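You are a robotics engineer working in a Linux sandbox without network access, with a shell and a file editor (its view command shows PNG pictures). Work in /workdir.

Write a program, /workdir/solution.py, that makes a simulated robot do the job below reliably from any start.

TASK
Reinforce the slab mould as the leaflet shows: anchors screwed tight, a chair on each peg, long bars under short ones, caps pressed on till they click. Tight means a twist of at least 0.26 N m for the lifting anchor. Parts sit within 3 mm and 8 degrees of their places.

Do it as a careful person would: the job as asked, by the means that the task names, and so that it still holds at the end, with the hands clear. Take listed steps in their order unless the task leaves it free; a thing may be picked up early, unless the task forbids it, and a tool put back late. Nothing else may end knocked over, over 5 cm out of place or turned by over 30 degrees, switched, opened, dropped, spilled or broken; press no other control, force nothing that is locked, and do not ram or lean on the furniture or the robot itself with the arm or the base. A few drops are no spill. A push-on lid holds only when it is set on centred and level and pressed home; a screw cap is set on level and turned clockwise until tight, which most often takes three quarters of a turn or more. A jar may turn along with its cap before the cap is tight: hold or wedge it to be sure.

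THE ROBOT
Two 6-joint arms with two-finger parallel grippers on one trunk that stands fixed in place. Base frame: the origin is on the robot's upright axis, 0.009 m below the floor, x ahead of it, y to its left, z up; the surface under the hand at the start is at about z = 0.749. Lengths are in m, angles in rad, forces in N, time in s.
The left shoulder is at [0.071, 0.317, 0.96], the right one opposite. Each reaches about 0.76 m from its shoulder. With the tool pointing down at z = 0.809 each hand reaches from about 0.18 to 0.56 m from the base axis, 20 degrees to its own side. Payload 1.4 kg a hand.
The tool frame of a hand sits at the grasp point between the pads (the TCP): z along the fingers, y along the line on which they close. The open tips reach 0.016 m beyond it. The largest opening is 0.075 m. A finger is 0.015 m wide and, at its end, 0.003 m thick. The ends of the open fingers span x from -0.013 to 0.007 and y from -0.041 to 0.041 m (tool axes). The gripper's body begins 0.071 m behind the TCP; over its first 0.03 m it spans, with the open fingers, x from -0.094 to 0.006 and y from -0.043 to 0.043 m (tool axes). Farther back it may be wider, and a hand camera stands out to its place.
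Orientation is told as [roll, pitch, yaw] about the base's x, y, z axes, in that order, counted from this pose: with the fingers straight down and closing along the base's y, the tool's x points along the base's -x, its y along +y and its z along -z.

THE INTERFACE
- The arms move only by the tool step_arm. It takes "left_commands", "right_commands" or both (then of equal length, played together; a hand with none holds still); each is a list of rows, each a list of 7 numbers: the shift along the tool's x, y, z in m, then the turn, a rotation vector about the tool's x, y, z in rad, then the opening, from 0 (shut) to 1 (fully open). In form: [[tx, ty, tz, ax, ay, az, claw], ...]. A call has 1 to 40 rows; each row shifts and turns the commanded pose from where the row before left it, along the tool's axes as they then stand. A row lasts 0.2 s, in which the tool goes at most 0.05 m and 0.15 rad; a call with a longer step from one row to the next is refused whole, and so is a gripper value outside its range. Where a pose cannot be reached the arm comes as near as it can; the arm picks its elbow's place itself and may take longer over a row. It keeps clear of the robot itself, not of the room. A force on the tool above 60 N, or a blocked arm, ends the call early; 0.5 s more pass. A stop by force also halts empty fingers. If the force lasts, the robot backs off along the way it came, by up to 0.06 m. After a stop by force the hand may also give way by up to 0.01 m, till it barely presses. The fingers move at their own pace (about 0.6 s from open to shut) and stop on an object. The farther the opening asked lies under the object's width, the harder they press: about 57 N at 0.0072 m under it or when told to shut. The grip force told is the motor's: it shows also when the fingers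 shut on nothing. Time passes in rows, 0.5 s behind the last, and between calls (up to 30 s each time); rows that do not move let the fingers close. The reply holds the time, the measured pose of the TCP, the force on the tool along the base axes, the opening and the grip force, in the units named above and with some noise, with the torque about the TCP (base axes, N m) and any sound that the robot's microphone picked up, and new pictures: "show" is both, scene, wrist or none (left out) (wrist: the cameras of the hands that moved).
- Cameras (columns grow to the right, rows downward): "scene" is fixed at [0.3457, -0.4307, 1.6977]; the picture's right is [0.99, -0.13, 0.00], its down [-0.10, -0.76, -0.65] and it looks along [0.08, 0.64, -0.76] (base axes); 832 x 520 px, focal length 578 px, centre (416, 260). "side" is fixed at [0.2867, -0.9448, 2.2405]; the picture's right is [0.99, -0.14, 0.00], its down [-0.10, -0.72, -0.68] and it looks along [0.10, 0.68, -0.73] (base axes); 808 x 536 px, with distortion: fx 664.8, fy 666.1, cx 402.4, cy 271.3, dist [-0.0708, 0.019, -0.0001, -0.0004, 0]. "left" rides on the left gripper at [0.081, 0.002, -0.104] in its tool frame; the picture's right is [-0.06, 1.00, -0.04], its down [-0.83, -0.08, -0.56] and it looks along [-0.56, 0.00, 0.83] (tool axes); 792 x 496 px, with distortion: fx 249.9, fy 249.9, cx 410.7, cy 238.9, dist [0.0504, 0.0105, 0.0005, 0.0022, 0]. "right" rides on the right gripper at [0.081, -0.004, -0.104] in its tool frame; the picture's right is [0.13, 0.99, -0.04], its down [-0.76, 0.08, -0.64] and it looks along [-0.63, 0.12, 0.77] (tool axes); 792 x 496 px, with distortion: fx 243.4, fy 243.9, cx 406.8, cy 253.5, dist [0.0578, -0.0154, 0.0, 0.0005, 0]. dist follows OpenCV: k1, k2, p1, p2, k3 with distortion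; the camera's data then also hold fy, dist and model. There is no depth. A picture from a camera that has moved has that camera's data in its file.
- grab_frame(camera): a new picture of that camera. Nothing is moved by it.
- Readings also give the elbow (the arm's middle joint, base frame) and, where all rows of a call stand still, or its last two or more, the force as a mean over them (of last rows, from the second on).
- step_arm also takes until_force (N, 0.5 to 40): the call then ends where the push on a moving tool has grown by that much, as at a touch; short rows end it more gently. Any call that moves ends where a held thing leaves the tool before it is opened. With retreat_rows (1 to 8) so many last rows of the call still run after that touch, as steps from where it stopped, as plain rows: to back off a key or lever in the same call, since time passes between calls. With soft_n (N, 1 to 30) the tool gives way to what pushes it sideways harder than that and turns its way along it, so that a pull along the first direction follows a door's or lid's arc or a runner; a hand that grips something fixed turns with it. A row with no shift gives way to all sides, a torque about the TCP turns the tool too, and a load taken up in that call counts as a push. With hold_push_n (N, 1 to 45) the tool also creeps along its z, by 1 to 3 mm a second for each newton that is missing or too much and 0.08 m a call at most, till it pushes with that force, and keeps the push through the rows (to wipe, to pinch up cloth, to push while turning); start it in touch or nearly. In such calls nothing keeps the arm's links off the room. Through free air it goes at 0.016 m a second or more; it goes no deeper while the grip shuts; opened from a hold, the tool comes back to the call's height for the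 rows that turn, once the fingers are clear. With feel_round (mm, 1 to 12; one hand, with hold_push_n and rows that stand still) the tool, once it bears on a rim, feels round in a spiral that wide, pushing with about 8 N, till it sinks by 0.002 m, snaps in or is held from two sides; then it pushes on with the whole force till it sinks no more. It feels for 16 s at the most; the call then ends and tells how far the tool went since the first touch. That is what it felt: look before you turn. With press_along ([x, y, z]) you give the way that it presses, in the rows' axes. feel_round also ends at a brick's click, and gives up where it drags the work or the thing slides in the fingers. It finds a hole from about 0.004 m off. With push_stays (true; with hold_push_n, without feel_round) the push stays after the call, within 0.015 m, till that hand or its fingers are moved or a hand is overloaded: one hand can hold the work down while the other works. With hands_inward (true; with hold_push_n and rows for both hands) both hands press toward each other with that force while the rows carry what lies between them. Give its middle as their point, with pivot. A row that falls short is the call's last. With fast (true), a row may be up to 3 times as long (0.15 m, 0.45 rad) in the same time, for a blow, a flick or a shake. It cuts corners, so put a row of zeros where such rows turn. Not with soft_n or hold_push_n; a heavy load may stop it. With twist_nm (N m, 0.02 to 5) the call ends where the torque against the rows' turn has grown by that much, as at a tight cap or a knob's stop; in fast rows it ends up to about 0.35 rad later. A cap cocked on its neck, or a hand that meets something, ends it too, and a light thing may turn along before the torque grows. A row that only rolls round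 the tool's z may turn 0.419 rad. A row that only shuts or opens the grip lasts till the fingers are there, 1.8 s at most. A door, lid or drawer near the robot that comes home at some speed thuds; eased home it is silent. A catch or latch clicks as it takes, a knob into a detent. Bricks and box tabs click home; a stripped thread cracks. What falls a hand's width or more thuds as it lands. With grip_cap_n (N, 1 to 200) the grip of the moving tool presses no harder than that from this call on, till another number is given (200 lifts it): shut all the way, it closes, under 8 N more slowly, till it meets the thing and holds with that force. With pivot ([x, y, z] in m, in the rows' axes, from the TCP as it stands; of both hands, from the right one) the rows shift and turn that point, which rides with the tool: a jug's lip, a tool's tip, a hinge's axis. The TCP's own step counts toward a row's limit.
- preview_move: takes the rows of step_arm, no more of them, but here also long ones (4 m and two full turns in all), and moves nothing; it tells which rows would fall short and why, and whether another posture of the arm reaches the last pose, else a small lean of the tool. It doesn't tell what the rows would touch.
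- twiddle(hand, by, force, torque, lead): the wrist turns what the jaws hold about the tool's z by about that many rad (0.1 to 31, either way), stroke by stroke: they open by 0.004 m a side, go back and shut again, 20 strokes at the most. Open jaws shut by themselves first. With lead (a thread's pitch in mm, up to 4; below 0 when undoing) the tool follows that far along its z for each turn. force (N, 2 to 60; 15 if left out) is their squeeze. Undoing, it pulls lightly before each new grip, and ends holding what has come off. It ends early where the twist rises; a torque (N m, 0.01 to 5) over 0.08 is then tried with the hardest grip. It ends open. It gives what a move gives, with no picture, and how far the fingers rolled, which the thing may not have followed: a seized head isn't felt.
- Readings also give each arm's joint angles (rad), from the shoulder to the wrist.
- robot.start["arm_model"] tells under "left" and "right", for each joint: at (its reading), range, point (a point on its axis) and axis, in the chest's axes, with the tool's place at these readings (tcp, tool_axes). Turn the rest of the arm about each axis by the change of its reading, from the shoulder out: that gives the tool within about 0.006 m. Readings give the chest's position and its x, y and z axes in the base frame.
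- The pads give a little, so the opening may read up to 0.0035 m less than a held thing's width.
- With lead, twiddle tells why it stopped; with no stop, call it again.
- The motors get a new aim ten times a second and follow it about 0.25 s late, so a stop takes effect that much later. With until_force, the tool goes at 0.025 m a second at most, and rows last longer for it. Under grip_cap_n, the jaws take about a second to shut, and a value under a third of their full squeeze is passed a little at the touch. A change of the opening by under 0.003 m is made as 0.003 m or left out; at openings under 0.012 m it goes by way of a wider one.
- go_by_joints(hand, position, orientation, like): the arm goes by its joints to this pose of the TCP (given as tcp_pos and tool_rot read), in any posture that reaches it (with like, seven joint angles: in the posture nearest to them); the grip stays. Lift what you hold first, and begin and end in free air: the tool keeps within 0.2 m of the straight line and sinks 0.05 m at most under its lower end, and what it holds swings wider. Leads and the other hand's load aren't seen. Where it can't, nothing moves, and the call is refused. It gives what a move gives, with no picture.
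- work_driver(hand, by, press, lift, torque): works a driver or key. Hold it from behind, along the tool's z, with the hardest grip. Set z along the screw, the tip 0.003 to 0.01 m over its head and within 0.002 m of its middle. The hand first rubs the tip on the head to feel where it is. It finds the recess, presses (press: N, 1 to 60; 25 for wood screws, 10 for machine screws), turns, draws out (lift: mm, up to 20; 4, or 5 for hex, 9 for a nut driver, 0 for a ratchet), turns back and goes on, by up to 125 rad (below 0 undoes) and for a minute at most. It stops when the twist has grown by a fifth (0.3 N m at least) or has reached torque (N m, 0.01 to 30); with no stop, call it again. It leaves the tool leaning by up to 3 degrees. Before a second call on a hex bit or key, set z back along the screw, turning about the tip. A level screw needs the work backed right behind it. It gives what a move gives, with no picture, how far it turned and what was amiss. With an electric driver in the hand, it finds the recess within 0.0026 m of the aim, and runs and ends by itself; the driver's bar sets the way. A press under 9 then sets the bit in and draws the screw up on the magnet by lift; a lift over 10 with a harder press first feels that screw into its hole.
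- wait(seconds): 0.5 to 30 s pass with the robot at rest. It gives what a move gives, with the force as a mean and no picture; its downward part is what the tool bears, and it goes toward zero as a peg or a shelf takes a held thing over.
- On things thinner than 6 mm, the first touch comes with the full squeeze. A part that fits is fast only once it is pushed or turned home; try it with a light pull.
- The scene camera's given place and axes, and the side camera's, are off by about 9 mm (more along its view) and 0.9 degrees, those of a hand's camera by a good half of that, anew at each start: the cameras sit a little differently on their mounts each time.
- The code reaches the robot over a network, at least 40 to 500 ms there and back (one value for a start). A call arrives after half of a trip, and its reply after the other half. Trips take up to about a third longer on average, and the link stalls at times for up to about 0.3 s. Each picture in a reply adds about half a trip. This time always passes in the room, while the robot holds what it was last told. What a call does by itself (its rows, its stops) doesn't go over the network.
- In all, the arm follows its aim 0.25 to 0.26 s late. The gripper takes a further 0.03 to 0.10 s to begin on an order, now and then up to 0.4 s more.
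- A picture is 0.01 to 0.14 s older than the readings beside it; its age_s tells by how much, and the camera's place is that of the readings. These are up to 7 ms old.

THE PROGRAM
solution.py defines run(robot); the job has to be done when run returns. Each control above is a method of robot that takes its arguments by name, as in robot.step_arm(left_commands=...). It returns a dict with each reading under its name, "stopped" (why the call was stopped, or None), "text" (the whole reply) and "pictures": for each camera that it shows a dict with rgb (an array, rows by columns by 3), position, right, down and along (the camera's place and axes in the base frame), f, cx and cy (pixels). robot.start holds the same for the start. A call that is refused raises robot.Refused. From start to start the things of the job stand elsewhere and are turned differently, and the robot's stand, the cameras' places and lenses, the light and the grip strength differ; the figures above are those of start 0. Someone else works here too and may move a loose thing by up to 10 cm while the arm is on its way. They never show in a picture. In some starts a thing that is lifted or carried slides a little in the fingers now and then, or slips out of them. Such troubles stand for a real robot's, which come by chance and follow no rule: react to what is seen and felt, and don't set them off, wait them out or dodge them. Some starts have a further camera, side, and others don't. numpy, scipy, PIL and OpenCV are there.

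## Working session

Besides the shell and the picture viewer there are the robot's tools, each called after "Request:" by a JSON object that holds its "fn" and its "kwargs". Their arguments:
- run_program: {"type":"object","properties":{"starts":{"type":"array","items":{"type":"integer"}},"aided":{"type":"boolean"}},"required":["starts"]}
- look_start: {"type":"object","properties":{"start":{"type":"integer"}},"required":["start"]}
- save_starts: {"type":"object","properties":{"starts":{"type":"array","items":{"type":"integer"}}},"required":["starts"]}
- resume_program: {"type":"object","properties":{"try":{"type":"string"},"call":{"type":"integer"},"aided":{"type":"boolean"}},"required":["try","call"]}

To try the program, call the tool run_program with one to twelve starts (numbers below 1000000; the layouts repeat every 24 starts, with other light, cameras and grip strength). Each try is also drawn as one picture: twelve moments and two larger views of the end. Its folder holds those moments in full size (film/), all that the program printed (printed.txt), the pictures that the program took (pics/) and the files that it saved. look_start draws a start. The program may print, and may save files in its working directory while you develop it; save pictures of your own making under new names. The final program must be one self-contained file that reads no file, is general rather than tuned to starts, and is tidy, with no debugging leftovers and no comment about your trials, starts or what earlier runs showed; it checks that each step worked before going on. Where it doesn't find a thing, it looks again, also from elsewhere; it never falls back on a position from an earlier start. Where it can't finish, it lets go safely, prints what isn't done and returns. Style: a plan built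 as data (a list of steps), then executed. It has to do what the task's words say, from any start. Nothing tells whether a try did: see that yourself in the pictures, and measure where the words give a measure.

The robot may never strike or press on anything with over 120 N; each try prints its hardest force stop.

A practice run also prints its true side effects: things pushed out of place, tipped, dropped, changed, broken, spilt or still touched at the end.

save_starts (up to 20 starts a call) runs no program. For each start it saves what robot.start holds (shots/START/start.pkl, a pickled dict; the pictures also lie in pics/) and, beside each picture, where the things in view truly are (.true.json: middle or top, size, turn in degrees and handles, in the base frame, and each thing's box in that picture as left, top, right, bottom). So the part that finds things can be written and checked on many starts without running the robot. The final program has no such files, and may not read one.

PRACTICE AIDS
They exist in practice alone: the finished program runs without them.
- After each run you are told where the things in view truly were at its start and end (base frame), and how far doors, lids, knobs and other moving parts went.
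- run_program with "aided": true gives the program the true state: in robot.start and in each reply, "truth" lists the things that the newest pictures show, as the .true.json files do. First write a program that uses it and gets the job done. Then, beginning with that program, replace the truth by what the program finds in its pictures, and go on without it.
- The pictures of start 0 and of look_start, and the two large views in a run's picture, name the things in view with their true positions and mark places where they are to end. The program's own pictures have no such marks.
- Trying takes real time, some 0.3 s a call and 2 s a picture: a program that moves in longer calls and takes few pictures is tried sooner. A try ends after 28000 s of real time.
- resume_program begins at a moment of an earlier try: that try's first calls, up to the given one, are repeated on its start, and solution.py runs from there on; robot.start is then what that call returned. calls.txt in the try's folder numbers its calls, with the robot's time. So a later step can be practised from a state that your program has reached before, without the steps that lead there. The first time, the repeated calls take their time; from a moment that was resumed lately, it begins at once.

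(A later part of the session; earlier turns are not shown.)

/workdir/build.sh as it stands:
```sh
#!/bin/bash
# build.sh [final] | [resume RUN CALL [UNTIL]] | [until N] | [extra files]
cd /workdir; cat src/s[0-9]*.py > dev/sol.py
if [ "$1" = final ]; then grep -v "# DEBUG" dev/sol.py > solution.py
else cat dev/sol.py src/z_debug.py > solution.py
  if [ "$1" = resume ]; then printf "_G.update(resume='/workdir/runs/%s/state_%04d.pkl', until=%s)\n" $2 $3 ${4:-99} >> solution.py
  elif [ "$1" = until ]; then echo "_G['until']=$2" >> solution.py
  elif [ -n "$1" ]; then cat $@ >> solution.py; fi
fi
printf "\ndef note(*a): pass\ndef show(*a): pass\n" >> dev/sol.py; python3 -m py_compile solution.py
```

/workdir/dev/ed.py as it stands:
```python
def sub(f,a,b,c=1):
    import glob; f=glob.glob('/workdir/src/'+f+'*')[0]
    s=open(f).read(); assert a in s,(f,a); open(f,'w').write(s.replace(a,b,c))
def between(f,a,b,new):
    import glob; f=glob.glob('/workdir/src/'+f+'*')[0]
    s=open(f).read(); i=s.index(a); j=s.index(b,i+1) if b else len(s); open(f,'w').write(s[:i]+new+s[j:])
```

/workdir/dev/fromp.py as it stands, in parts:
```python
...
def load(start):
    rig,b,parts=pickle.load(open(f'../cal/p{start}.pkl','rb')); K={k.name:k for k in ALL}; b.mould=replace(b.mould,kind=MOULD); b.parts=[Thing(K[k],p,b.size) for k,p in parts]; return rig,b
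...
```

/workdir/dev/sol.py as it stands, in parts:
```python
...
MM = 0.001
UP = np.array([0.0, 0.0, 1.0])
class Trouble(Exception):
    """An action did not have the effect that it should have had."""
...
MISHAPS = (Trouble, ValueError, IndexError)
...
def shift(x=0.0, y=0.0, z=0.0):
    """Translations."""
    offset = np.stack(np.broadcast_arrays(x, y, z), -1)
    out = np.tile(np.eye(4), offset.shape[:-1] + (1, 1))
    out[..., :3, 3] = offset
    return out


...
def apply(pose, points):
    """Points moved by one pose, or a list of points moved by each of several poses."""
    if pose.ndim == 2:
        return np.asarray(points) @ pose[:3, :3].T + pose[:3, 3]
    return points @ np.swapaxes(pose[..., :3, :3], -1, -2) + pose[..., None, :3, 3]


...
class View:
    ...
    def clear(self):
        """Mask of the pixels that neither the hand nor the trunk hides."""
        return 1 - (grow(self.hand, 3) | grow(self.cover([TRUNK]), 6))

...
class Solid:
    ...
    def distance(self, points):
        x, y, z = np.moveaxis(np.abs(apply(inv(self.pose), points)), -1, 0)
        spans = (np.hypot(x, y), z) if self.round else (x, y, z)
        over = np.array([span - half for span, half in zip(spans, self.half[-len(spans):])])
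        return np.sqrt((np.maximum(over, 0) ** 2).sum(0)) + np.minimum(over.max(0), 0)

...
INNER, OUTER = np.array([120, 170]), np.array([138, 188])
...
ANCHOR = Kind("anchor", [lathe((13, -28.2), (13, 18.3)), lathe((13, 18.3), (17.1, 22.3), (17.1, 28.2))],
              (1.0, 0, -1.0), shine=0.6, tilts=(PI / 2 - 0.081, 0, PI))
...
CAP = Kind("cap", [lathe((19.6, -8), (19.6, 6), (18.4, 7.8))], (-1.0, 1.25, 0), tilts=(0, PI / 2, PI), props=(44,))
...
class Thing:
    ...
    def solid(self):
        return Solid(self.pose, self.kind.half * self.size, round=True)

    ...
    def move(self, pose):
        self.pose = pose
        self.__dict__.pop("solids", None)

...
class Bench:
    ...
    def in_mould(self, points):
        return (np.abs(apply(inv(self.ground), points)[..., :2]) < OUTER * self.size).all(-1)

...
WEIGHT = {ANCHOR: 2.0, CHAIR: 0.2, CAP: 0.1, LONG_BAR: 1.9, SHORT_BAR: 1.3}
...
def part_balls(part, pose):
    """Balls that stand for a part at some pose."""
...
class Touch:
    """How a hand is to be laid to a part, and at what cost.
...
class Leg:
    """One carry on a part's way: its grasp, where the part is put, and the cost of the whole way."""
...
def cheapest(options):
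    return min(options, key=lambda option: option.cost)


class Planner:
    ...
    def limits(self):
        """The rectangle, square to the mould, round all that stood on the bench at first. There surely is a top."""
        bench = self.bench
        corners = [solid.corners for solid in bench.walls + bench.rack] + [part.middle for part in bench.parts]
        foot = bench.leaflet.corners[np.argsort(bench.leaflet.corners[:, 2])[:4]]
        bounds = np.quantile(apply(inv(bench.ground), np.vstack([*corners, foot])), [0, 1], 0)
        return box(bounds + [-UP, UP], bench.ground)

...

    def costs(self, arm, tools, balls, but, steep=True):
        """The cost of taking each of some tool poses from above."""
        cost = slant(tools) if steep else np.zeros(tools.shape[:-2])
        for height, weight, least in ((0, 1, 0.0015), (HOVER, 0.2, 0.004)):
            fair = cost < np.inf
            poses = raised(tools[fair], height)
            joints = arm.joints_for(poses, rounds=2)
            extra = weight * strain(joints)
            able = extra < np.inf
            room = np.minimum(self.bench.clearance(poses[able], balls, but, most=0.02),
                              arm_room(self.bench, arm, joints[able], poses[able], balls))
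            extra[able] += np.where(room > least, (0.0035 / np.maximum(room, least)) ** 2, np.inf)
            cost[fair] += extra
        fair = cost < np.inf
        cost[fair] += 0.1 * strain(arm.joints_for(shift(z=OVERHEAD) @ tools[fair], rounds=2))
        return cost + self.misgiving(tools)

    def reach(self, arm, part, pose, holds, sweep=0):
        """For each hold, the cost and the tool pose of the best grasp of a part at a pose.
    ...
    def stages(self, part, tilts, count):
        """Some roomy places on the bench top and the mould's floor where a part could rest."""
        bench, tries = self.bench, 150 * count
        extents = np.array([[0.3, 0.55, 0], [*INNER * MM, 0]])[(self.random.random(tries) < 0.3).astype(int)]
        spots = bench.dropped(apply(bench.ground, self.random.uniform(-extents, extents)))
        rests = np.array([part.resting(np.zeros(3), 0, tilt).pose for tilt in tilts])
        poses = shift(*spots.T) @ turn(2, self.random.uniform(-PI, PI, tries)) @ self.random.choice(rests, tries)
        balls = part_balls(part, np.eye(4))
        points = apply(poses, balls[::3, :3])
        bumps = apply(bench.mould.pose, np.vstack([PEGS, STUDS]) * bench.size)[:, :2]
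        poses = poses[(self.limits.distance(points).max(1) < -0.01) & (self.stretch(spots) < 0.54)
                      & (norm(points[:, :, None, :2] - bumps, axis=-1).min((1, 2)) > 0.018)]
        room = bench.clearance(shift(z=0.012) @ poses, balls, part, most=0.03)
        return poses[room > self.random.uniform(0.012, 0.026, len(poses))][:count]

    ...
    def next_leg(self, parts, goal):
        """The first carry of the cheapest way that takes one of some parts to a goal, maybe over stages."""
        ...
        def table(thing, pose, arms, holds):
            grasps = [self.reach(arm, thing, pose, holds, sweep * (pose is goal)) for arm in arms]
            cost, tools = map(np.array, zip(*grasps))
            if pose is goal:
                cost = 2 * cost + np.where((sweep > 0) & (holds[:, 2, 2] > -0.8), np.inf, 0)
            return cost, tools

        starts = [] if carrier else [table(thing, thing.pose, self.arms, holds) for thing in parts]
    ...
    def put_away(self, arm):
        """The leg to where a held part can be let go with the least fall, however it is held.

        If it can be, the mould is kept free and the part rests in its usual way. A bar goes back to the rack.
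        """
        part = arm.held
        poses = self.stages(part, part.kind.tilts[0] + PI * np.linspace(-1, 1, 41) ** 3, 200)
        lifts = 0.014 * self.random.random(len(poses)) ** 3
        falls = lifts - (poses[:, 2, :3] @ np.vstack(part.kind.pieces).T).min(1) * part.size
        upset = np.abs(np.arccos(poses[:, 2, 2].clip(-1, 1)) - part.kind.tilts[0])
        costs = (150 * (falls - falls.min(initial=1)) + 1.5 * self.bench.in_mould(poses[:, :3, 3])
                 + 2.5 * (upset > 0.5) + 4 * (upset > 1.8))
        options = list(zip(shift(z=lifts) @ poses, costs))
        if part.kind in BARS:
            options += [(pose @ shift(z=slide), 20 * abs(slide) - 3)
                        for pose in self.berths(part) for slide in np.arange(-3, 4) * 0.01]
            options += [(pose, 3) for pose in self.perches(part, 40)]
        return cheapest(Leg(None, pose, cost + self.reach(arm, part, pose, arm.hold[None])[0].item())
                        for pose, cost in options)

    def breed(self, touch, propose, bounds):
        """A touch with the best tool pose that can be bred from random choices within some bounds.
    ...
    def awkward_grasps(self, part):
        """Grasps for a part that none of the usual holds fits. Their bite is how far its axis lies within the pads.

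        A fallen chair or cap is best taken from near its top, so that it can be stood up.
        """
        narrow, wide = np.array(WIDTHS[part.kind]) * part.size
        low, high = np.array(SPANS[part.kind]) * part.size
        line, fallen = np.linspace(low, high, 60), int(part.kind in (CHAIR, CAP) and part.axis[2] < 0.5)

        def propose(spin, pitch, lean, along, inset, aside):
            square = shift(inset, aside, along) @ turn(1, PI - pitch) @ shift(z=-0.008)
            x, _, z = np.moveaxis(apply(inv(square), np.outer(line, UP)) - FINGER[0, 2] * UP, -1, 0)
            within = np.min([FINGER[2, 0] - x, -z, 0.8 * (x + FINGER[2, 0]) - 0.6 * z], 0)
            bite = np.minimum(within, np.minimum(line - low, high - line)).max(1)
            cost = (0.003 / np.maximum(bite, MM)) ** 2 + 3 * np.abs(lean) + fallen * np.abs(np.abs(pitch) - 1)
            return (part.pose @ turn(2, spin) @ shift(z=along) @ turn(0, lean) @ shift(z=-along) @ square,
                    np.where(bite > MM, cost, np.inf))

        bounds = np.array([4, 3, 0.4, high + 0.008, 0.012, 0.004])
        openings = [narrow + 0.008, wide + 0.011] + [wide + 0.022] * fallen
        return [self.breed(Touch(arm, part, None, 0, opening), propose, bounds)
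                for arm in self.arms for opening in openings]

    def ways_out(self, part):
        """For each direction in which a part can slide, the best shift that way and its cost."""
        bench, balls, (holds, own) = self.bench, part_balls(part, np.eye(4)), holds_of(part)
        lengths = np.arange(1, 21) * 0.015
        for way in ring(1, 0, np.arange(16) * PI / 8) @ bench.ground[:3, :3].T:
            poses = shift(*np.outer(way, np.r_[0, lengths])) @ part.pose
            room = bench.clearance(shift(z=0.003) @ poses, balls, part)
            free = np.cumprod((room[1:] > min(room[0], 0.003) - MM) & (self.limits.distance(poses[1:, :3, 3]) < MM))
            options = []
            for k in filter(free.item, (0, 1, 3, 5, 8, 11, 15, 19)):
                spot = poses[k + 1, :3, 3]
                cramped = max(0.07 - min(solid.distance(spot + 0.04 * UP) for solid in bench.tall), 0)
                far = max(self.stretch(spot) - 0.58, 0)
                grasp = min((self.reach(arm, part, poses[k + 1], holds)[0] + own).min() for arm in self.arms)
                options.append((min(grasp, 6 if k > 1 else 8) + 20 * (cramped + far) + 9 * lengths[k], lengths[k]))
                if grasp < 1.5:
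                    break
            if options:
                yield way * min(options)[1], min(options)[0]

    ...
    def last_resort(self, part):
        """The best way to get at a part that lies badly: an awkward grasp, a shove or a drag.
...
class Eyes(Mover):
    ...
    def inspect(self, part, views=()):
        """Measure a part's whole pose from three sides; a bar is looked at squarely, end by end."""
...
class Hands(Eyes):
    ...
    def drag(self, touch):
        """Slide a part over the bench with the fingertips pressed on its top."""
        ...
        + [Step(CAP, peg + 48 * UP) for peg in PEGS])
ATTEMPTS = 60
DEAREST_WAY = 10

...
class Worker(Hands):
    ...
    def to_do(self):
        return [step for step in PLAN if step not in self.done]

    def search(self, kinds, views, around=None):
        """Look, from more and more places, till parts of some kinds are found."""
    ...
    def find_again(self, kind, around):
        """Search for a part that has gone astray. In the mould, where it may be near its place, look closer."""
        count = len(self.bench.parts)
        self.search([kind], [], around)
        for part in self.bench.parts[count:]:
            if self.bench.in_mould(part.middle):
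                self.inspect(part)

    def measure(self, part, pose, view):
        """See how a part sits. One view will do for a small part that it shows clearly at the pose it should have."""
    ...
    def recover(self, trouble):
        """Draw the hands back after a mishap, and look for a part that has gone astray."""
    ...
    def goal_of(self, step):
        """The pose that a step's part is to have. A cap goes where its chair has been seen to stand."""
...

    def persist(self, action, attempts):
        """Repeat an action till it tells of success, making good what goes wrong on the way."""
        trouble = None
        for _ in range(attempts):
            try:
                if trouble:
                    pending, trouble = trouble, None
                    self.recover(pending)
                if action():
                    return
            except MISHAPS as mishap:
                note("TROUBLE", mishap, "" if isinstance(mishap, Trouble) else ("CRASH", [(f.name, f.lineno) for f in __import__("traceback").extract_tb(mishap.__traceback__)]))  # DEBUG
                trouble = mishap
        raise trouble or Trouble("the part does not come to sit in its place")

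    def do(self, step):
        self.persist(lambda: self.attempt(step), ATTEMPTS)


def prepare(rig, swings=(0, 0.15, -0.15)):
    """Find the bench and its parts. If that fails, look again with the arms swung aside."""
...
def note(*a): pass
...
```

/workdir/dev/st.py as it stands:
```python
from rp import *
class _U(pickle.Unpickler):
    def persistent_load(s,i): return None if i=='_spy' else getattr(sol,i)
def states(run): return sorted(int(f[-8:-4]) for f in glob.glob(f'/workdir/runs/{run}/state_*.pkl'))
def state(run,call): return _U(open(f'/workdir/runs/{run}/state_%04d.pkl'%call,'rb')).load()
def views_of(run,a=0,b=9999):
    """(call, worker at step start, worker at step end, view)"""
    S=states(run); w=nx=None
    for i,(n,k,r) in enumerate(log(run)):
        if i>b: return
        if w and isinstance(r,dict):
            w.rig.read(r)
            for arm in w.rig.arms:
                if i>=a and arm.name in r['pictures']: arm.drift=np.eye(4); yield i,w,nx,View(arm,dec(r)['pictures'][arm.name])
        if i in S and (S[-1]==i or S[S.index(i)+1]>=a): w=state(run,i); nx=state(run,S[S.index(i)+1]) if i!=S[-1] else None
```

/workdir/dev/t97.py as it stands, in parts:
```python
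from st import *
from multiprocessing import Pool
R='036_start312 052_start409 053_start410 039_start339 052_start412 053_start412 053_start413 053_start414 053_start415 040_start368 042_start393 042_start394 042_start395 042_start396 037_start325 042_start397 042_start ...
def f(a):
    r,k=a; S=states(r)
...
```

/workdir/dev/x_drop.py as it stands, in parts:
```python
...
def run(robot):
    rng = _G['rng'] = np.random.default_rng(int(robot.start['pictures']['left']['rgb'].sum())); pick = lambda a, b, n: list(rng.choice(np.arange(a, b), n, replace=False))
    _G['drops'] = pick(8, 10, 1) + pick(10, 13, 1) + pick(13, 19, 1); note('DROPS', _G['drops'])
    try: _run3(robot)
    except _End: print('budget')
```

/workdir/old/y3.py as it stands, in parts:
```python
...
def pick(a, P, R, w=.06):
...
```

```bash
cd /workdir/dev; cp -r ../src ../old/src_053; python3 - <<'E'
from ed import *
sub('s8a','''    def costs(self, arm, tools, balls, but, steep=True):''','''    def burden(self, part, pose):
        """The cost of lifting a part from under the bars that lie over a pose. One that is in its place has to stay."""
        balls = part_balls(part, pose)
        shaft = balls[:, :3] + np.arange(2, 15)[:, None, None] * 0.004 * UP
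        return sum(np.inf if bar in self.bench.fixed else 2 for bar in self.bench.parts
                   if bar is not part and bar.kind in BARS and (bar.solid.distance(shaft) < balls[:, 3] - MM).any())

    def exposure(self, part, pose):
        """The cost of putting a heavy part down where it might roll off the bench. The mould's walls would hold it."""
        spot = pose[:3, 3]
        return 0 if self.bench.in_mould(spot) else WEIGHT[part.kind] * max(1.2 + 4 * self.limits.distance(spot), 0.5)

    def costs(self, arm, tools, balls, but, steep=True):''')
sub('s8a','''        extents = np.array([[0.3, 0.55, 0], [*INNER * MM, 0]])[(self.random.random(tries) < 0.3).astype(int)]
''','''        inside = self.random.random((tries, 1)) < (0.7 if part.kind is ANCHOR else 0.3)
        extents = np.where(inside, [*INNER * MM, 0], [0.3, 0.55, 0])
''')
sub('s8a','''            if pose is goal:
                cost = 2 * cost + np.where((sweep > 0) & (holds[:, 2, 2] > -0.8), np.inf, 0)
            return cost, tools
''','''            if pose is goal:
                return 2 * cost + np.where((sweep > 0) & (holds[:, 2, 2] > -0.8), np.inf, 0), tools
            return cost + (self.burden(thing, pose) if pose is thing.pose else self.exposure(thing, pose) / 2), tools
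''')
sub('s8a','''        return cheapest(Leg(None, pose, cost + self.reach(arm, part, pose, arm.hold[None])[0].item())
                        for pose, cost in options)''','''        return cheapest(Leg(None, pose, cost + self.exposure(part, pose) * (part.kind is ANCHOR)
                            + self.reach(arm, part, pose, arm.hold[None])[0].item()) for pose, cost in options)''')
sub('s8a','''self.breed(Touch(arm, part, None, 0, opening), propose, bounds)''','''self.breed(Touch(arm, part, None, self.burden(part, part.pose), opening), propose, bounds)''')
sub('s8a','''                options.append((min(grasp, 6 if k > 1 else 8) + 20 * (cramped + far) + 9 * lengths[k], lengths[k]))
                if grasp < 1.5:''','''                grasp = min(grasp, 6 if k > 1 else 8) + min(self.burden(part, poses[k + 1]), 8)
                options.append((grasp + 20 * (cramped + far) + 9 * lengths[k], lengths[k]))
                if grasp < 1.5:''')
E
cd ..; ./build.sh; cd dev; export OMP_NUM_THREADS=1 OPENBLAS_NUM_THREADS=1; time python3 t97.py
```

```text
312/0 3.1 M 1s | 312/1 4.6 M 6s | 409/0 5.1 out7 1s | 409/1 5.8 M 7s | 410/0 3.8 M 1s | 410/1 inf goal 0s | 339/0 5.1 M 8s | 412/0 3.9 M 1s | 412/1 4.5 M 1s | 412/0 5.4 M 3s | 412/1 inf goal 0s | 413/0 3.1 M 1s | 413/1 4.0 M 1s | 414/0 5.9 M 3s | 415/0 4.7 M 1s | 415/1 5.6 M 6s | 368/0 inf goal 0s | 368/1 inf goal 0s | 393/0 5.1 M 1s | 393/1 inf goal 0s | 394/0 4.2 M 1s | 394/1 4.3 M 1s | 395/0 4.8 M 7s | 395/1 7.9 out6 7s | 396/0 4.8 M 1s | 396/1 inf goal 0s | 325/0 3.0 M 1s | 325/1 5.7 M 6s | 397/0 inf goal 0s | 397/1 inf goal 0s | 398/0 4.5 M 7s | 398/1 10.7 M 7s | 399/0 4.9 M 7s | 399/1 6.2 M 7s | 400/0 5.7 M 7s | 400/1 inf goal 0s | 401/0 4.1 M 1s | 401/1 5.6 M 6s | 402/0 7.3 M 6s | 402/1 8.2 out9 6s | 403/0 3.1 M 1s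 | 403/1 4.0 M 1s | 404/0 5.3 M 6s | 404/1 8.9 M 6s | 405/0 3.6 M 1s | 405/1 inf goal 0s | 406/0 4.1 M 1s | 406/1 6.0 M 7s | 407/0 4.7 M 2s | 407/1 inf goal 0s
real	1m18.330s
user	2m32.711s
sys	0m0.675s
```

Request:
{"fn": "save_starts", "kwargs": {"starts": [412,4,28,52,76,13,37,325,397,16,40,256,23,47,263,335]}}

```text
shots/412: start.pkl, pics/000_scene.true.json, pics/000_right.true.json, pics/000_left.true.json, pics/000_side.true.json
shots/4: start.pkl, pics/000_scene.true.json, pics/000_right.true.json, pics/000_left.true.json, pics/000_side.true.json
shots/28: start.pkl, pics/000_scene.true.json, pics/000_right.true.json, pics/000_left.true.json, pics/000_side.true.json
shots/52: start.pkl, pics/000_scene.true.json, pics/000_right.true.json, pics/000_left.true.json, pics/000_side.true.json
shots/76: start.pkl, pics/000_scene.true.json, pics/000_right.true.json, pics/000_left.true.json, pics/000_side.true.json
shots/13: start.pkl, pics/000_scene.true.json, pics/000_right.true.json, pics/000_left.true.json, pics/000_side.true.json
shots/37: start.pkl, pics/000_scene.true.json, pics/000_right.true.json, pics/000_left.true.json, pics/000_side.true.json
shots/325: start.pkl, pics/000_scene.true.json, pics/000_right.true.json, pics/000_left.true.json, pics/000_side.true.json
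shots/397: start.pkl, pics/000_scene.true.json, pics/000_right.true.json, pics/000_left.true.json, pics/000_side.true.json
shots/16: start.pkl, pics/000_scene.true.json, pics/000_right.true.json, pics/000_left.true.json, pics/000_side.true.json
shots/40: start.pkl, pics/000_scene.true.json, pics/000_right.true.json, pics/000_left.true.json, pics/000_side.true.json
shots/256: start.pkl, pics/000_scene.true.json, pics/000_right.true.json, pics/000_left.true.json, pics/000_side.true.json
shots/23: start.pkl, pics/000_scene.true.json, pics/000_right.true.json, pics/000_left.true.json, pics/000_side.true.json
shots/47: start.pkl, pics/000_scene.true.json, pics/000_right.true.json, pics/000_left.true.json, pics/000_side.true.json
shots/263: start.pkl, pics/000_scene.true.json, pics/000_right.true.json, pics/000_left.true.json, pics/000_side.true.json
shots/335: start.pkl, pics/000_scene.true.json, pics/000_right.true.json, pics/000_left.true.json, pics/000_side.true.json
```

```bash
cd /workdir; python3 - <<'E'
import json,glob,numpy as np
for n in [412, 4, 28, 52, 76, 13, 37, 325, 397, 16, 40, 256, 23, 47, 263, 335]:
    P={}
    for f in glob.glob(f'shots/{n}/pics/*.true.json'):
        d=json.load(open(f)); d=d if isinstance(d,list) else d.get('things',d)
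        for t in d:
            p=t.get('middle') or t.get('top'); P[(t['name'],tuple(np.round(p,3)))]=p
    far=max((min(np.hypot(p[0]-.06,p[1]-s*.3) for s in (1,-1)),k[0]) for k,p in P.items() if 'chair' in k[0] or 'bar' in k[0])
    print(n,[k[1][:2] for k in P if 'long' in k[0]][:1],round(far[0],2),far[1])
E
```

```text
Traceback (most recent call last):
  File "<stdin>", line 7, in <module>
TypeError: unsupported operand type(s) for *: 'NoneType' and 'float'
```

```bash
cd /workdir; head -c 500 shots/412/pics/000_scene.true.json | tr -d ' \n'; echo; python3 - <<'E'
import json,glob,numpy as np
for n in [412, 4, 28, 52, 76, 13, 37, 325, 397, 16, 40, 256, 23, 47, 263, 335]:
    P={}
    for f in glob.glob(f'shots/{n}/pics/*.true.json'):
        d=json.load(open(f)); d=d if isinstance(d,list) else d.get('things',d)
        for t in d:
            p=next(v for k,v in t.items() if isinstance(v,list) and len(v)==3); P[(t['name'],tuple(p))]=p
    far=max((min(np.hypot(p[0]-.06,p[1]-s*.3) for s in (1,-1)),k[0]) for k,p in P.items() if 'chair' in k[0] or 'bar' in k[0])
    print(n,[k[1][:2] for k in P if 'long' in k[0]][:1],round(far[0],2),far[1])
E
```

```text
{"time_s":0.0,"things":[{"name":"barchair","centre":[0.492,-0.497,0.774],"size":[0.044,0.044,0.05],"yaw":143.0,"tilt":0,"foot_top_z":[0.749,0.798],"box":[444,152,464,181]},{"name":"barchair","centre":[0.272,-0.548,0.774],"size":[0.044,0.044,0.05],"yaw":67.0,"tilt":0,"foot_top_z":[0.749,0.798],"box":[546,157,568,185]},{"name":"barchair","centre":[0.594,-0.643,0.774],"size":[0.044,0.044,0.05],"yaw":-136.0,"tilt":0,"foot_top_z":[0.749
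412 [(0.687, 0.083)] 0.7 short ribbed bar
4 [(0.687, 0.083)] 0.7 short ribbed bar
28 [(0.687, 0.083)] 0.7 short ribbed bar
52 [(0.687, 0.083)] 0.7 short ribbed bar
76 [(0.687, 0.083)] 0.7 short ribbed bar
13 [(0.478, 0.094)] 0.66 bar chair
37 [(0.478, 0.094)] 0.66 bar chair
325 [(0.478, 0.094)] 0.66 bar chair
397 [(0.432, 0.545)] 0.61 chair cap
16 [(0.345, 0.48)] 0.7 chair cap
40 [(0.345, 0.48)] 0.7 chair cap
256 [(0.304, 0.676)] 0.64 chair cap
23 [(0.432, 0.308)] 0.57 chair cap
47 [(0.395, 0.01)] 0.65 chair cap
263 [(0.395, 0.01)] 0.65 chair cap
335 [(0.432, 0.308)] 0.57 chair cap
```

```bash
cd /workdir/dev; python3 - <<'E'
from ed import *
sub('s9','''ATTEMPTS = 60
''','''ATTEMPTS, LIKE_MISHAPS = 60, 10
''')
between('s9','    def persist(self, action, attempts):','    def do(self, step):','''    def persist(self, action, attempts):
        """Repeat an action till it tells of success or keeps failing alike, making good what goes wrong on the way."""
        trouble, mishaps = None, []
        for _ in range(attempts):
            try:
                if trouble:
                    pending, trouble = trouble, None
                    self.recover(pending)
                if action():
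                    return
                mishaps.clear()
            except MISHAPS as mishap:
                note("TROUBLE", mishap, "" if isinstance(mishap, Trouble) else ("CRASH", [(f.name, f.lineno) for f in __import__("traceback").extract_tb(mishap.__traceback__)]))  # DEBUG
                trouble = mishap
                mishaps.append(str(mishap))
                if mishaps.count(str(mishap)) == LIKE_MISHAPS:
                    break
        raise trouble or Trouble("the part does not come to sit in its place")

''')
sub('s9','''        self.search([kind], [], around)
        for part in self.bench.parts[count:]:
            if self.bench.in_mould(part.middle):
                self.inspect(part)
''','''        self.search([kind], [], around)
        if len(self.bench.parts) == count:
            raise Trouble(f"the {kind.name} was not found")
        if self.bench.in_mould(self.bench.parts[-1].middle):
            self.inspect(self.bench.parts[-1])
''')
E
cd ..; ./build.sh; cat dev/f.sh; cd dev; export OMP_NUM_THREADS=1 OPENBLAS_NUM_THREADS=1
cat > t98.py <<'E'
from st import *
for run,call,pos in (('053_start408',953,[0.421,0.254,0.779]),('053_start409',758,[0.483,0.274,0.773]),('053_start408',953,[0.422,0.281,0.779]),('053_start413',1041,[0.389,-0.129,0.767])):
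    w=state(run,call); b=w.bench; cap=[p for p in b.loose if p.kind is CAP][0]; cap.move(shift(*pos)); t=time.process_time()
    step=w.to_do[0]; leg=w.planner.next_leg([cap],w.goal_of(step)); T=w.planner.last_resort(cap)
    print(run,apply(inv(b.mould.pose),cap.middle)/b.size,'burden',w.planner.burden(cap,cap.pose),'leg',leg.cost,'resort',round(T.cost,2),T.drag@b.mould.pose[:3,:3]/b.size,'%.0fs'%(time.process_time()-t))
E
python3 t98.py
```

```text
#!/bin/bash
# f.sh 242:AN 260:CH ...
export OMP_NUM_THREADS=1 OPENBLAS_NUM_THREADS=1; cd /workdir/dev
echo $@ | xargs -n1 -P2 bash -c 'ONLY=${0#*:} python3 fake.py ${0%:*} $V 2>&1' | tr -s ' ' | cut -c1-330
053_start408 [ -26.9838 -145.2958    8.3423] burden 0 leg inf resort 6.65 [55.8578 -0.      0.    ] 13s
053_start409 [85.521  30.5458  8.8805] burden 0 leg inf resort 6.45 [0. 0. 0.] 10s
053_start408 [ -19.8411 -121.1781    8.3423] burden inf leg inf resort 7.43 [ 51.6059 -21.3758  -0.    ] 67s
053_start413 [ -21.6462 -116.9678    8.9622] burden inf leg inf resort 8.31 [ 53.4757 -22.1504   0.    ] 23s
```

```bash
cd /workdir; sed -i "s/_G\['drops'\] = pick(8, 10, 1) + pick(10, 13, 1) + pick(13, 19, 1)/_G['drops'] = pick(0, 2, 1) + pick(16, 19, 1)/" dev/x_drop.py && grep -c "pick(0, 2, 1)" dev/x_drop.py; time dev/f.sh 246:ANCA 251:ANLO | tail -8; ./build.sh dev/x_drop.py
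```

```text
1
246 AN r6l1 r9l3l1 CH LO SH CA l2 l2 l2 l2 r2 r3l2 | calls 320 looks 69 (-0.0001, 'anchor grasp settle servo') 25 s
251 AN r7r5l1 r8l5l1 CH LO l3 PUSH1.8l4l2 SH CA | calls 261 looks 60 (0.0006, 'anchor grasp settle servo') 40 s
real	0m40.002s
user	1m4.516s
sys	0m0.593s
```

Request:
{"fn": "run_program", "kwargs": {"starts": [489,491,493,495,497,499,500]}}

```text
start 489: the program ran to its end; ended at 2412 s after 1054 calls; force stops 0; side effects: none; picture: runs/055_start489/film.png
truly, at the start (base frame, m): bar chair middle [0.563, -0.29, 0.769], turned 69.0 degrees; bar chair middle [0.564, -0.373, 0.769], turned 158.0 degrees; bar chair middle [0.337, -0.567, 0.769], turned -120.0 degrees; bar chair middle [0.271, -0.472, 0.769], turned -10.0 degrees; bar chair middle [0.534, -0.503, 0.769], turned -47.0 degrees; bar chair middle [0.44, -0.579, 0.769], turned -115.0 degrees; short ribbed bar middle [0.405, 0.151, 0.766], turned -92.0 degrees; short ribbed bar middle [0.403, 0.111, 0.766], turned -92.0 degrees; short ribbed bar middle [0.402, 0.07, 0.766], turned -92.0 degrees; long ribbed bar middle [0.4, 0.029, 0.766], turned -92.0 degrees; long ribbed bar middle [0.399, -0.012, 0.766], turned -92.0 degrees; chair cap middle [0.311, -0.619, 0.753], turned 157.0 degrees; chair cap middle [0.655, -0.571, 0.753], turned -173.0 degrees; chair cap middle [0.56, -0.585, 0.753], turned -10.0 degrees; chair cap middle [0.497, -0.637, 0.753], turned 114.0 degrees; chair cap middle [0.227, -0.609, 0.753], turned -136.0 degrees
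truly, at the end (base frame, m): bar chair middle [0.455, -0.15, 0.79], turned -3.0 degrees; bar chair middle [0.328, -0.257, 0.79], turned 177.0 degrees; bar chair middle [0.447, -0.375, 0.79], turned -91.0 degrees; bar chair middle [0.332, -0.145, 0.79], turned 89.0 degrees; bar chair middle [0.323, -0.371, 0.79], turned -92.0 degrees; bar chair middle [0.451, -0.262, 0.79], turned -92.0 degrees; short ribbed bar middle [0.39, -0.26, 0.801], turned -93.0 degrees; short ribbed bar middle [0.386, -0.373, 0.801], turned -92.0 degrees; short ribbed bar middle [0.395, -0.148, 0.801], turned -92.0 degrees; long ribbed bar middle [0.327, -0.257, 0.791], turned -2.0 degrees; long ribbed bar middle [0.452, -0.264, 0.791], turned 178.0 degrees; chair cap middle [0.451, -0.262, 0.816], turned -94.0 degrees; chair cap middle [0.332, -0.145, 0.816], turned -82.0 degrees; chair cap middle [0.323, -0.371, 0.816], turned -94.0 degrees; chair cap middle [0.328, -0.257, 0.816], turned 59.0 degrees; chair cap middle [0.447, -0.375, 0.816], turned -133.0 degrees

start 491: the program ran to its end; ended at 2953 s after 1302 calls; force stops 0; side effects: slab cap4 is still touched; picture: runs/055_start491/film.png
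truly, at the start (base frame, m): bar chair middle [0.549, -0.068, 0.769], turned -14.0 degrees; bar chair middle [0.406, -0.127, 0.769], turned -136.0 degrees; bar chair middle [0.416, -0.214, 0.769], turned 180.0 degrees; bar chair middle [0.255, -0.025, 0.769], turned 110.0 degrees; bar chair middle [0.613, 0.138, 0.769], turned -142.0 degrees; bar chair middle [0.313, -0.199, 0.769], turned -160.0 degrees; short ribbed bar middle [0.524, 0.587, 0.752], turned 94.0 degrees; short ribbed bar middle [0.459, 0.522, 0.767], turned -93.0 degrees; short ribbed bar middle [0.457, 0.482, 0.767], turned -93.0 degrees; long ribbed bar middle [0.459, 0.429, 0.767], turned -92.0 degrees; long ribbed bar middle [0.391, 0.351, 0.752], turned -92.0 degrees; chair cap middle [0.276, -0.11, 0.755], turned -163.0 degrees; chair cap middle [0.536, -0.29, 0.755], turned 1.0 degrees; chair cap middle [0.353, -0.078, 0.755], turned 15.0 degrees; chair cap middle [0.33, -0.342, 0.755], turned 167.0 degrees; chair cap middle [0.253, 0.054, 0.755], turned -92.0 degrees
truly, at the end (base frame, m): bar chair middle [0.376, 0.053, 0.789], turned -4.0 degrees; bar chair middle [0.495, 0.151, 0.789], turned -93.0 degrees; bar chair middle [0.383, 0.157, 0.789], turned -92.0 degrees; bar chair middle [0.501, 0.255, 0.789], turned 178.0 degrees; bar chair middle [0.389, 0.261, 0.789], turned -95.0 degrees; bar chair middle [0.489, 0.047, 0.789], turned -95.0 degrees; short ribbed bar middle [0.445, 0.258, 0.8], turned 87.0 degrees; short ribbed bar middle [0.433, 0.05, 0.8], turned -93.0 degrees; short ribbed bar middle [0.439, 0.154, 0.8], turned -93.0 degrees; long ribbed bar middle [0.495, 0.151, 0.791], turned 177.0 degrees; long ribbed bar middle [0.383, 0.157, 0.791], turned -4.0 degrees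; chair cap middle [0.489, 0.047, 0.813], turned 152.0 degrees; chair cap middle [0.376, 0.053, 0.813], turned -156.0 degrees; chair cap middle [0.495, 0.151, 0.813], turned -3.0 degrees; chair cap middle [0.383, 0.157, 0.813], turned -149.0 degrees; chair cap middle [0.391, 0.259, 0.819], turned -129.0 degrees
budget

start 493: the program ran to its end; ended at 2907 s after 1390 calls; force stops 0; side effects: slab cap4 is still touched; picture: runs/055_start493/film.png
truly, at the start (base frame, m): bar chair middle [0.651, -0.322, 0.765], turned 15.0 degrees; bar chair middle [0.357, -0.479, 0.765], turned 104.0 degrees; bar chair middle [0.6, -0.674, 0.765], turned -105.0 degrees; bar chair middle [0.633, -0.593, 0.765], turned -80.0 degrees; bar chair middle [0.493, -0.522, 0.765], turned -89.0 degrees; bar chair middle [0.432, -0.679, 0.765], turned -3.0 degrees; short ribbed bar middle [0.479, 0.218, 0.763], turned -91.0 degrees; short ribbed bar middle [0.479, 0.178, 0.763], turned -91.0 degrees; short ribbed bar middle [0.478, 0.134, 0.763], turned -91.0 degrees; long ribbed bar middle [0.478, 0.094, 0.763], turned -91.0 degrees; long ribbed bar middle [0.478, 0.05, 0.763], turned -91.0 degrees; chair cap middle [0.643, -0.493, 0.749], turned 179.0 degrees; chair cap middle [0.495, -0.618, 0.749], turned -71.0 degrees; chair cap middle [0.459, -0.46, 0.749], turned -127.0 degrees; chair cap middle [0.298, -0.445, 0.749], turned 75.0 degrees; chair cap middle [0.65, -0.418, 0.749], turned -42.0 degrees
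truly, at the end (base frame, m): bar chair middle [0.413, -0.078, 0.787], turned -4.0 degrees; bar chair middle [0.538, -0.195, 0.787], turned -90.0 degrees; bar chair middle [0.411, -0.309, 0.787], turned -90.0 degrees; bar chair middle [0.413, -0.194, 0.787], turned -91.0 degrees; bar chair middle [0.538, -0.311, 0.787], turned -1.0 degrees; bar chair middle [0.539, -0.08, 0.787], turned 89.0 degrees; short ribbed bar middle [0.476, -0.195, 0.799], turned -90.0 degrees; short ribbed bar middle [0.475, -0.31, 0.799], turned -90.0 degrees; short ribbed bar middle [0.478, -0.079, 0.799], turned -91.0 degrees; long ribbed bar middle [0.538, -0.194, 0.789], turned -1.0 degrees; long ribbed bar middle [0.412, -0.195, 0.789], turned 180.0 degrees; chair cap middle [0.411, -0.309, 0.814], turned 142.0 degrees; chair cap middle [0.413, -0.194, 0.814], turned -149.0 degrees; chair cap middle [0.539, -0.08, 0.814], turned -104.0 degrees; chair cap middle [0.538, -0.311, 0.814], turned -93.0 degrees; chair cap middle [0.412, -0.079, 0.83], turned 52.0 degrees
budget

start 495: the program ran to its end; ended at 925 s after 353 calls; force stops 0; side effects: slab anchor0 is still touched; picture: runs/055_start495/film.png
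truly, at the start (base frame, m): bar chair middle [0.53, -0.033, 0.761], turned -99.0 degrees; bar chair middle [0.37, -0.147, 0.761], turned 105.0 degrees; bar chair middle [0.462, -0.187, 0.761], turned -179.0 degrees; bar chair middle [0.585, -0.117, 0.761], turned 104.0 degrees; bar chair middle [0.45, 0.035, 0.761], turned -24.0 degrees; bar chair middle [0.44, -0.065, 0.761], turned 99.0 degrees; short ribbed bar middle [0.339, 0.658, 0.758], turned -81.0 degrees; short ribbed bar middle [0.345, 0.618, 0.758], turned -81.0 degrees; short ribbed bar middle [0.352, 0.579, 0.758], turned -81.0 degrees; long ribbed bar middle [0.358, 0.539, 0.758], turned -81.0 degrees; long ribbed bar middle [0.364, 0.5, 0.758], turned -81.0 degrees; chair cap middle [0.673, -0.02, 0.745], turned -158.0 degrees; chair cap middle [0.262, 0.051, 0.745], turned 80.0 degrees; chair cap middle [0.289, -0.028, 0.745], turned -145.0 degrees; chair cap middle [0.256, 0.121, 0.745], turned 157.0 degrees; chair cap middle [0.348, -0.064, 0.745], turned -73.0 degrees
truly, at the end (base frame, m): bar chair middle [0.53, -0.033, 0.761], turned -99.0 degrees; bar chair middle [0.37, -0.147, 0.761], turned 105.0 degrees; bar chair middle [0.462, -0.187, 0.761], turned -179.0 degrees; bar chair middle [0.585, -0.117, 0.761], turned 104.0 degrees; bar chair middle [0.45, 0.035, 0.761], turned -24.0 degrees; bar chair middle [0.44, -0.065, 0.761], turned 99.0 degrees; short ribbed bar middle [0.339, 0.658, 0.758], turned -81.0 degrees; short ribbed bar middle [0.345, 0.618, 0.758], turned -81.0 degrees; short ribbed bar middle [0.352, 0.579, 0.758], turned -81.0 degrees; long ribbed bar middle [0.358, 0.539, 0.758], turned -81.0 degrees; long ribbed bar middle [0.364, 0.5, 0.758], turned -81.0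 degrees; chair cap middle [0.673, -0.02, 0.745], turned -158.0 degrees; chair cap middle [0.262, 0.051, 0.745], turned 80.0 degrees; chair cap middle [0.289, -0.028, 0.745], turned -145.0 degrees; chair cap middle [0.256, 0.121, 0.745], turned 157.0 degrees; chair cap middle [0.348, -0.064, 0.745], turned -73.0 degrees
budget

start 497: the program ran to its end; ended at 2466 s after 1077 calls; force stops 0; side effects: none; picture: runs/055_start497/film.png
truly, at the start (base frame, m): bar chair middle [0.371, -0.25, 0.756], turned 129.0 degrees; bar chair middle [0.642, -0.12, 0.756], turned 144.0 degrees; bar chair middle [0.339, -0.135, 0.756], turned -177.0 degrees; bar chair middle [0.425, -0.431, 0.756], turned 27.0 degrees; bar chair middle [0.674, -0.325, 0.756], turned 154.0 degrees; bar chair middle [0.258, -0.071, 0.756], turned 61.0 degrees; short ribbed bar middle [0.603, 0.49, 0.754], turned -104.0 degrees; short ribbed bar middle [0.594, 0.453, 0.754], turned -104.0 degrees; short ribbed bar middle [0.584, 0.414, 0.754], turned -104.0 degrees; long ribbed bar middle [0.575, 0.376, 0.754], turned -104.0 degrees; long ribbed bar middle [0.565, 0.337, 0.754], turned -104.0 degrees; chair cap middle [0.319, 0.016, 0.741], turned -49.0 degrees; chair cap middle [0.422, -0.129, 0.741], turned 121.0 degrees; chair cap middle [0.473, -0.291, 0.741], turned 42.0 degrees; chair cap middle [0.599, -0.222, 0.741], turned -20.0 degrees; chair cap middle [0.564, -0.411, 0.741], turned -19.0 degrees
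truly, at the end (base frame, m): bar chair middle [0.537, -0.028, 0.777], turned 167.0 degrees; bar chair middle [0.474, 0.213, 0.777], turned -103.0 degrees; bar chair middle [0.563, 0.079, 0.777], turned 166.0 degrees; bar chair middle [0.447, 0.107, 0.777], turned -14.0 degrees; bar chair middle [0.421, 0.0, 0.777], turned -103.0 degrees; bar chair middle [0.589, 0.185, 0.777], turned 166.0 degrees; short ribbed bar middle [0.505, 0.093, 0.788], turned -104.0 degrees; short ribbed bar middle [0.479, -0.014, 0.788], turned -103.0 degrees; short ribbed bar middle [0.531, 0.199, 0.788], turned -103.0 degrees; long ribbed bar middle [0.447, 0.106, 0.779], turned -14.0 degrees; long ribbed bar middle [0.563, 0.078, 0.779], turned 166.0 degrees; chair cap middle [0.421, 0.0, 0.802], turned 73.0 degrees; chair cap middle [0.589, 0.185, 0.802], turned 31.0 degrees; chair cap middle [0.447, 0.107, 0.802], turned 29.0 degrees; chair cap middle [0.474, 0.213, 0.802], turned -9.0 degrees; chair cap middle [0.537, -0.028, 0.802], turned 15.0 degrees

start 499: the program ran to its end; ended at 3116 s after 1240 calls; force stops 0; side effects: none; picture: runs/055_start499/film.png
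truly, at the start (base frame, m): bar chair middle [0.338, 0.051, 0.762], turned 5.0 degrees; bar chair middle [0.459, 0.002, 0.762], turned 144.0 degrees; bar chair middle [0.551, -0.076, 0.762], turned -83.0 degrees; bar chair middle [0.28, 0.065, 0.762], turned 94.0 degrees; bar chair middle [0.549, 0.101, 0.762], turned -119.0 degrees; bar chair middle [0.455, -0.178, 0.762], turned -104.0 degrees; short ribbed bar middle [0.322, 0.696, 0.76], turned -78.0 degrees; short ribbed bar middle [0.331, 0.654, 0.76], turned -78.0 degrees; short ribbed bar middle [0.339, 0.614, 0.76], turned -78.0 degrees; long ribbed bar middle [0.347, 0.576, 0.76], turned -78.0 degrees; long ribbed bar middle [0.356, 0.536, 0.76], turned -78.0 degrees; chair cap middle [0.238, 0.309, 0.747], turned 0.0 degrees; chair cap middle [0.378, -0.003, 0.747], turned 168.0 degrees; chair cap middle [0.675, -0.012, 0.747], turned -164.0 degrees; chair cap middle [0.619, 0.252, 0.747], turned 158.0 degrees; chair cap middle [0.27, 0.153, 0.747], turned 161.0 degrees
truly, at the end (base frame, m): bar chair middle [0.414, 0.419, 0.784], turned 18.0 degrees; bar chair middle [0.44, 0.322, 0.784], turned 12.0 degrees; bar chair middle [0.378, 0.201, 0.784], turned 12.0 degrees; bar chair middle [0.47, 0.215, 0.784], turned -167.0 degrees; bar chair middle [0.325, 0.388, 0.784], turned -72.0 degrees; bar chair middle [0.348, 0.308, 0.784], turned -168.0 degrees; short ribbed bar middle [0.435, 0.21, 0.795], turned -81.0 degrees; short ribbed bar middle [0.388, 0.314, 0.795], turned -82.0 degrees; short ribbed bar middle [0.373, 0.404, 0.795], turned 109.0 degrees; long ribbed bar middle [0.354, 0.288, 0.785], turned -164.0 degrees; long ribbed bar middle [0.442, 0.315, 0.785], turned -164.0 degrees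; chair cap middle [0.191, 0.654, 0.759], turned 104.0 degrees; chair cap middle [0.44, 0.322, 0.809], turned -137.0 degrees; chair cap middle [0.348, 0.308, 0.809], turned -141.0 degrees; chair cap middle [0.47, 0.215, 0.809], turned 144.0 degrees; chair cap middle [0.378, 0.201, 0.809], turned 102.0 degrees
budget

start 500: the program ran to its end; ended at 4130 s after 1501 calls; force stops 0; side effects: slab cap2 is still touched; picture: runs/055_start500/film.png
truly, at the start (base frame, m): bar chair middle [0.622, -0.263, 0.771], turned -171.0 degrees; bar chair middle [0.661, 0.056, 0.771], turned 118.0 degrees; bar chair middle [0.521, -0.142, 0.771], turned 70.0 degrees; bar chair middle [0.642, -0.02, 0.771], turned 114.0 degrees; bar chair middle [0.372, -0.219, 0.771], turned -69.0 degrees; bar chair middle [0.273, -0.149, 0.771], turned 31.0 degrees; short ribbed bar middle [0.604, 0.504, 0.768], turned -105.0 degrees; short ribbed bar middle [0.594, 0.465, 0.768], turned -105.0 degrees; short ribbed bar middle [0.564, 0.411, 0.768], turned -105.0 degrees; long ribbed bar middle [0.572, 0.382, 0.768], turned -105.0 degrees; long ribbed bar middle [0.561, 0.341, 0.768], turned -105.0 degrees; chair cap middle [0.745, -0.31, 0.755], turned 56.0 degrees; chair cap middle [0.288, -0.226, 0.755], turned -139.0 degrees; chair cap middle [0.459, -0.346, 0.755], turned 54.0 degrees; chair cap middle [0.398, -0.141, 0.755], turned 92.0 degrees; chair cap middle [0.234, -0.2, 0.755], turned -27.0 degrees
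truly, at the end (base frame, m): bar chair middle [0.59, 0.201, 0.794], turned -106.0 degrees; bar chair middle [0.466, 0.234, 0.794], turned -15.0 degrees; bar chair middle [0.437, 0.12, 0.794], turned -15.0 degrees; bar chair middle [0.406, 0.007, 0.794], turned 165.0 degrees; bar chair middle [0.53, -0.027, 0.794], turned -16.0 degrees; bar chair middle [0.56, 0.087, 0.794], turned -15.0 degrees; short ribbed bar middle [0.499, 0.103, 0.805], turned -105.0 degrees; short ribbed bar middle [0.469, -0.01, 0.805], turned -105.0 degrees; short ribbed bar middle [0.529, 0.217, 0.805], turned -105.0 degrees; long ribbed bar middle [0.436, 0.12, 0.795], turned 165.0 degrees; long ribbed bar middle [0.56, 0.086, 0.795], turned -15.0 degrees; chair cap middle [0.745, -0.31, 0.755], turned 56.0 degrees; chair cap middle [0.56, 0.087, 0.82], turned -60.0 degrees; chair cap middle [0.497, -0.047, 0.79], turned 0.0 degrees; chair cap middle [0.59, 0.201, 0.82], turned 122.0 degrees; chair cap middle [0.437, 0.12, 0.82], turned -39.0 degrees
budget
```

```bash
cd /workdir; cat > ov.sh <<'E'
#!/bin/bash
# ov.sh RUN FROM TO: one-line overview of events
awk -v a=$2 -v b=$3 '($1>=a && $1<=b)' runs/$1/notes.txt | grep -E "DROP |TROUBLE|ODD|PUSH|ASIDE|CRASH|SHOVE|AWAY| STEP |held thing|heard${4:+|$4}" | grep -v "snap" | sed -e 's/; the commanded.*//' -e 's/ at .* mm cpu.*//' -e 's/TEXT step_arm//' -e 's/TROUBLE the//' -e 's/\] \[.*\] \[/] [/' | cut -c1-70 | head -${N:-45} | paste -sd'|'
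E
chmod +x ov.sh; ./ov.sh 055_start495 0 400 "LEG"; for s in 489 491 493 497 499 500; do echo == $s; ./ov.sh 055_start$s 0 $(awk '/STEP 2 /{print $1; exit}' runs/055_start$s/notes.txt); done
```

```text
52 STEP 0 anchor|52 LEG left 4.81 False [0.619 0.206 0.751] [0.359 0.187 0.772]|62  stopped in row 7 (left hand): the held thing left the tool|64  anchor is not where it was |71 LEG left 6.85 False [0.617 0.132 0.751] [0.399 0.367 0.772]|104 LEG left 4.59 False [0.399 0.367 0.772] [0.349 0.169 0.785]|134 LEG left 1.18 True [0.349 0.169 0.785] [0.412 0.199 0.785]|145 DROP anchor [3.3 1.0 104.7]|146  heard: thud|147  anchor is not where it was |163 LEG left 5.49 False [0.448 0.212 0.772] [0.335 0.281 0.772]|184 LEG left 4.26 False [0.335 0.281 0.772] [0.377 0.189 0.785]|195  stopped in row 5 (left hand): the held thing left the tool|197  anchor is not where it was |209 LEG left 8.08 False [0.321 0.276 0.772] [0.365 0.233 0.772]|228 LEG left 5.38 False [0.365 0.233 0.772] [0.364 0.199 0.785]|231  hand lacks room at the anchor |231 LEG left 5.43 False [0.363 0.232 0.772] [0.473 0.208 0.772]|250 LEG left 3.28 False [0.473 0.208 0.772] [0.422 0.243 0.785]|269 LEG left 1.18 True [0.422 0.243 0.785] [0.412 0.199 0.785]
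== 489
52 STEP 0 anchor|154 STEP 1 anchor|154 ODD 1.05 right [0.609 -0.439 0.759] [0 0 0]|207 DROP anchor [-1.3 17.9 104.7]|208  heard: thud|209  anchor is not where it was |232  heard: thud|232  stopped in row 40 (right hand): the held thing left the tool|234  anchor is not where it was |351 STEP 2 chair
== 491
54 STEP 0 anchor|109 DROP anchor [-6.1 -11.1 65.0]|111  anchor is not where it was |226 STEP 1 anchor|354 STEP 2 chair
== 493
93 STEP 0 anchor|105  anchor has slid in the fingers |127 DROP anchor [5.4 -2.2 103.3]|128  heard: thud|129  anchor is not where it was |176  anchor has slid in the fingers |276 STEP 1 anchor|304  anchor is held so that it can't be put there |391 STEP 2 chair
== 497
55 STEP 0 anchor|145 STEP 1 anchor|196 DROP anchor [-4.3 -1.1 103.3]|197  heard: thud|198  anchor is not where it was |241  stopped in row 7 (left hand): the held thing left the tool|243  anchor is not where it was |340 STEP 2 chair
== 499
52 STEP 0 anchor|63  anchor has slid in the fingers |141 STEP 1 anchor|173  anchor is not where it was |206  anchor has moved |215  anchor is held so that it can't be put there |238 DROP anchor [-1.8 1.4 66.0]|240  anchor is not where it was |280  anchor is not where it was |378 STEP 2 chair
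== 500
52 STEP 0 anchor|109 DROP anchor [-5.5 16.3 80.5]|111  anchor is not where it was |149  anchor has moved |250 STEP 1 anchor|250 ODD 0.38 right [0.309 0.105 0.761] [0 0 0]|371 STEP 2 chair
```

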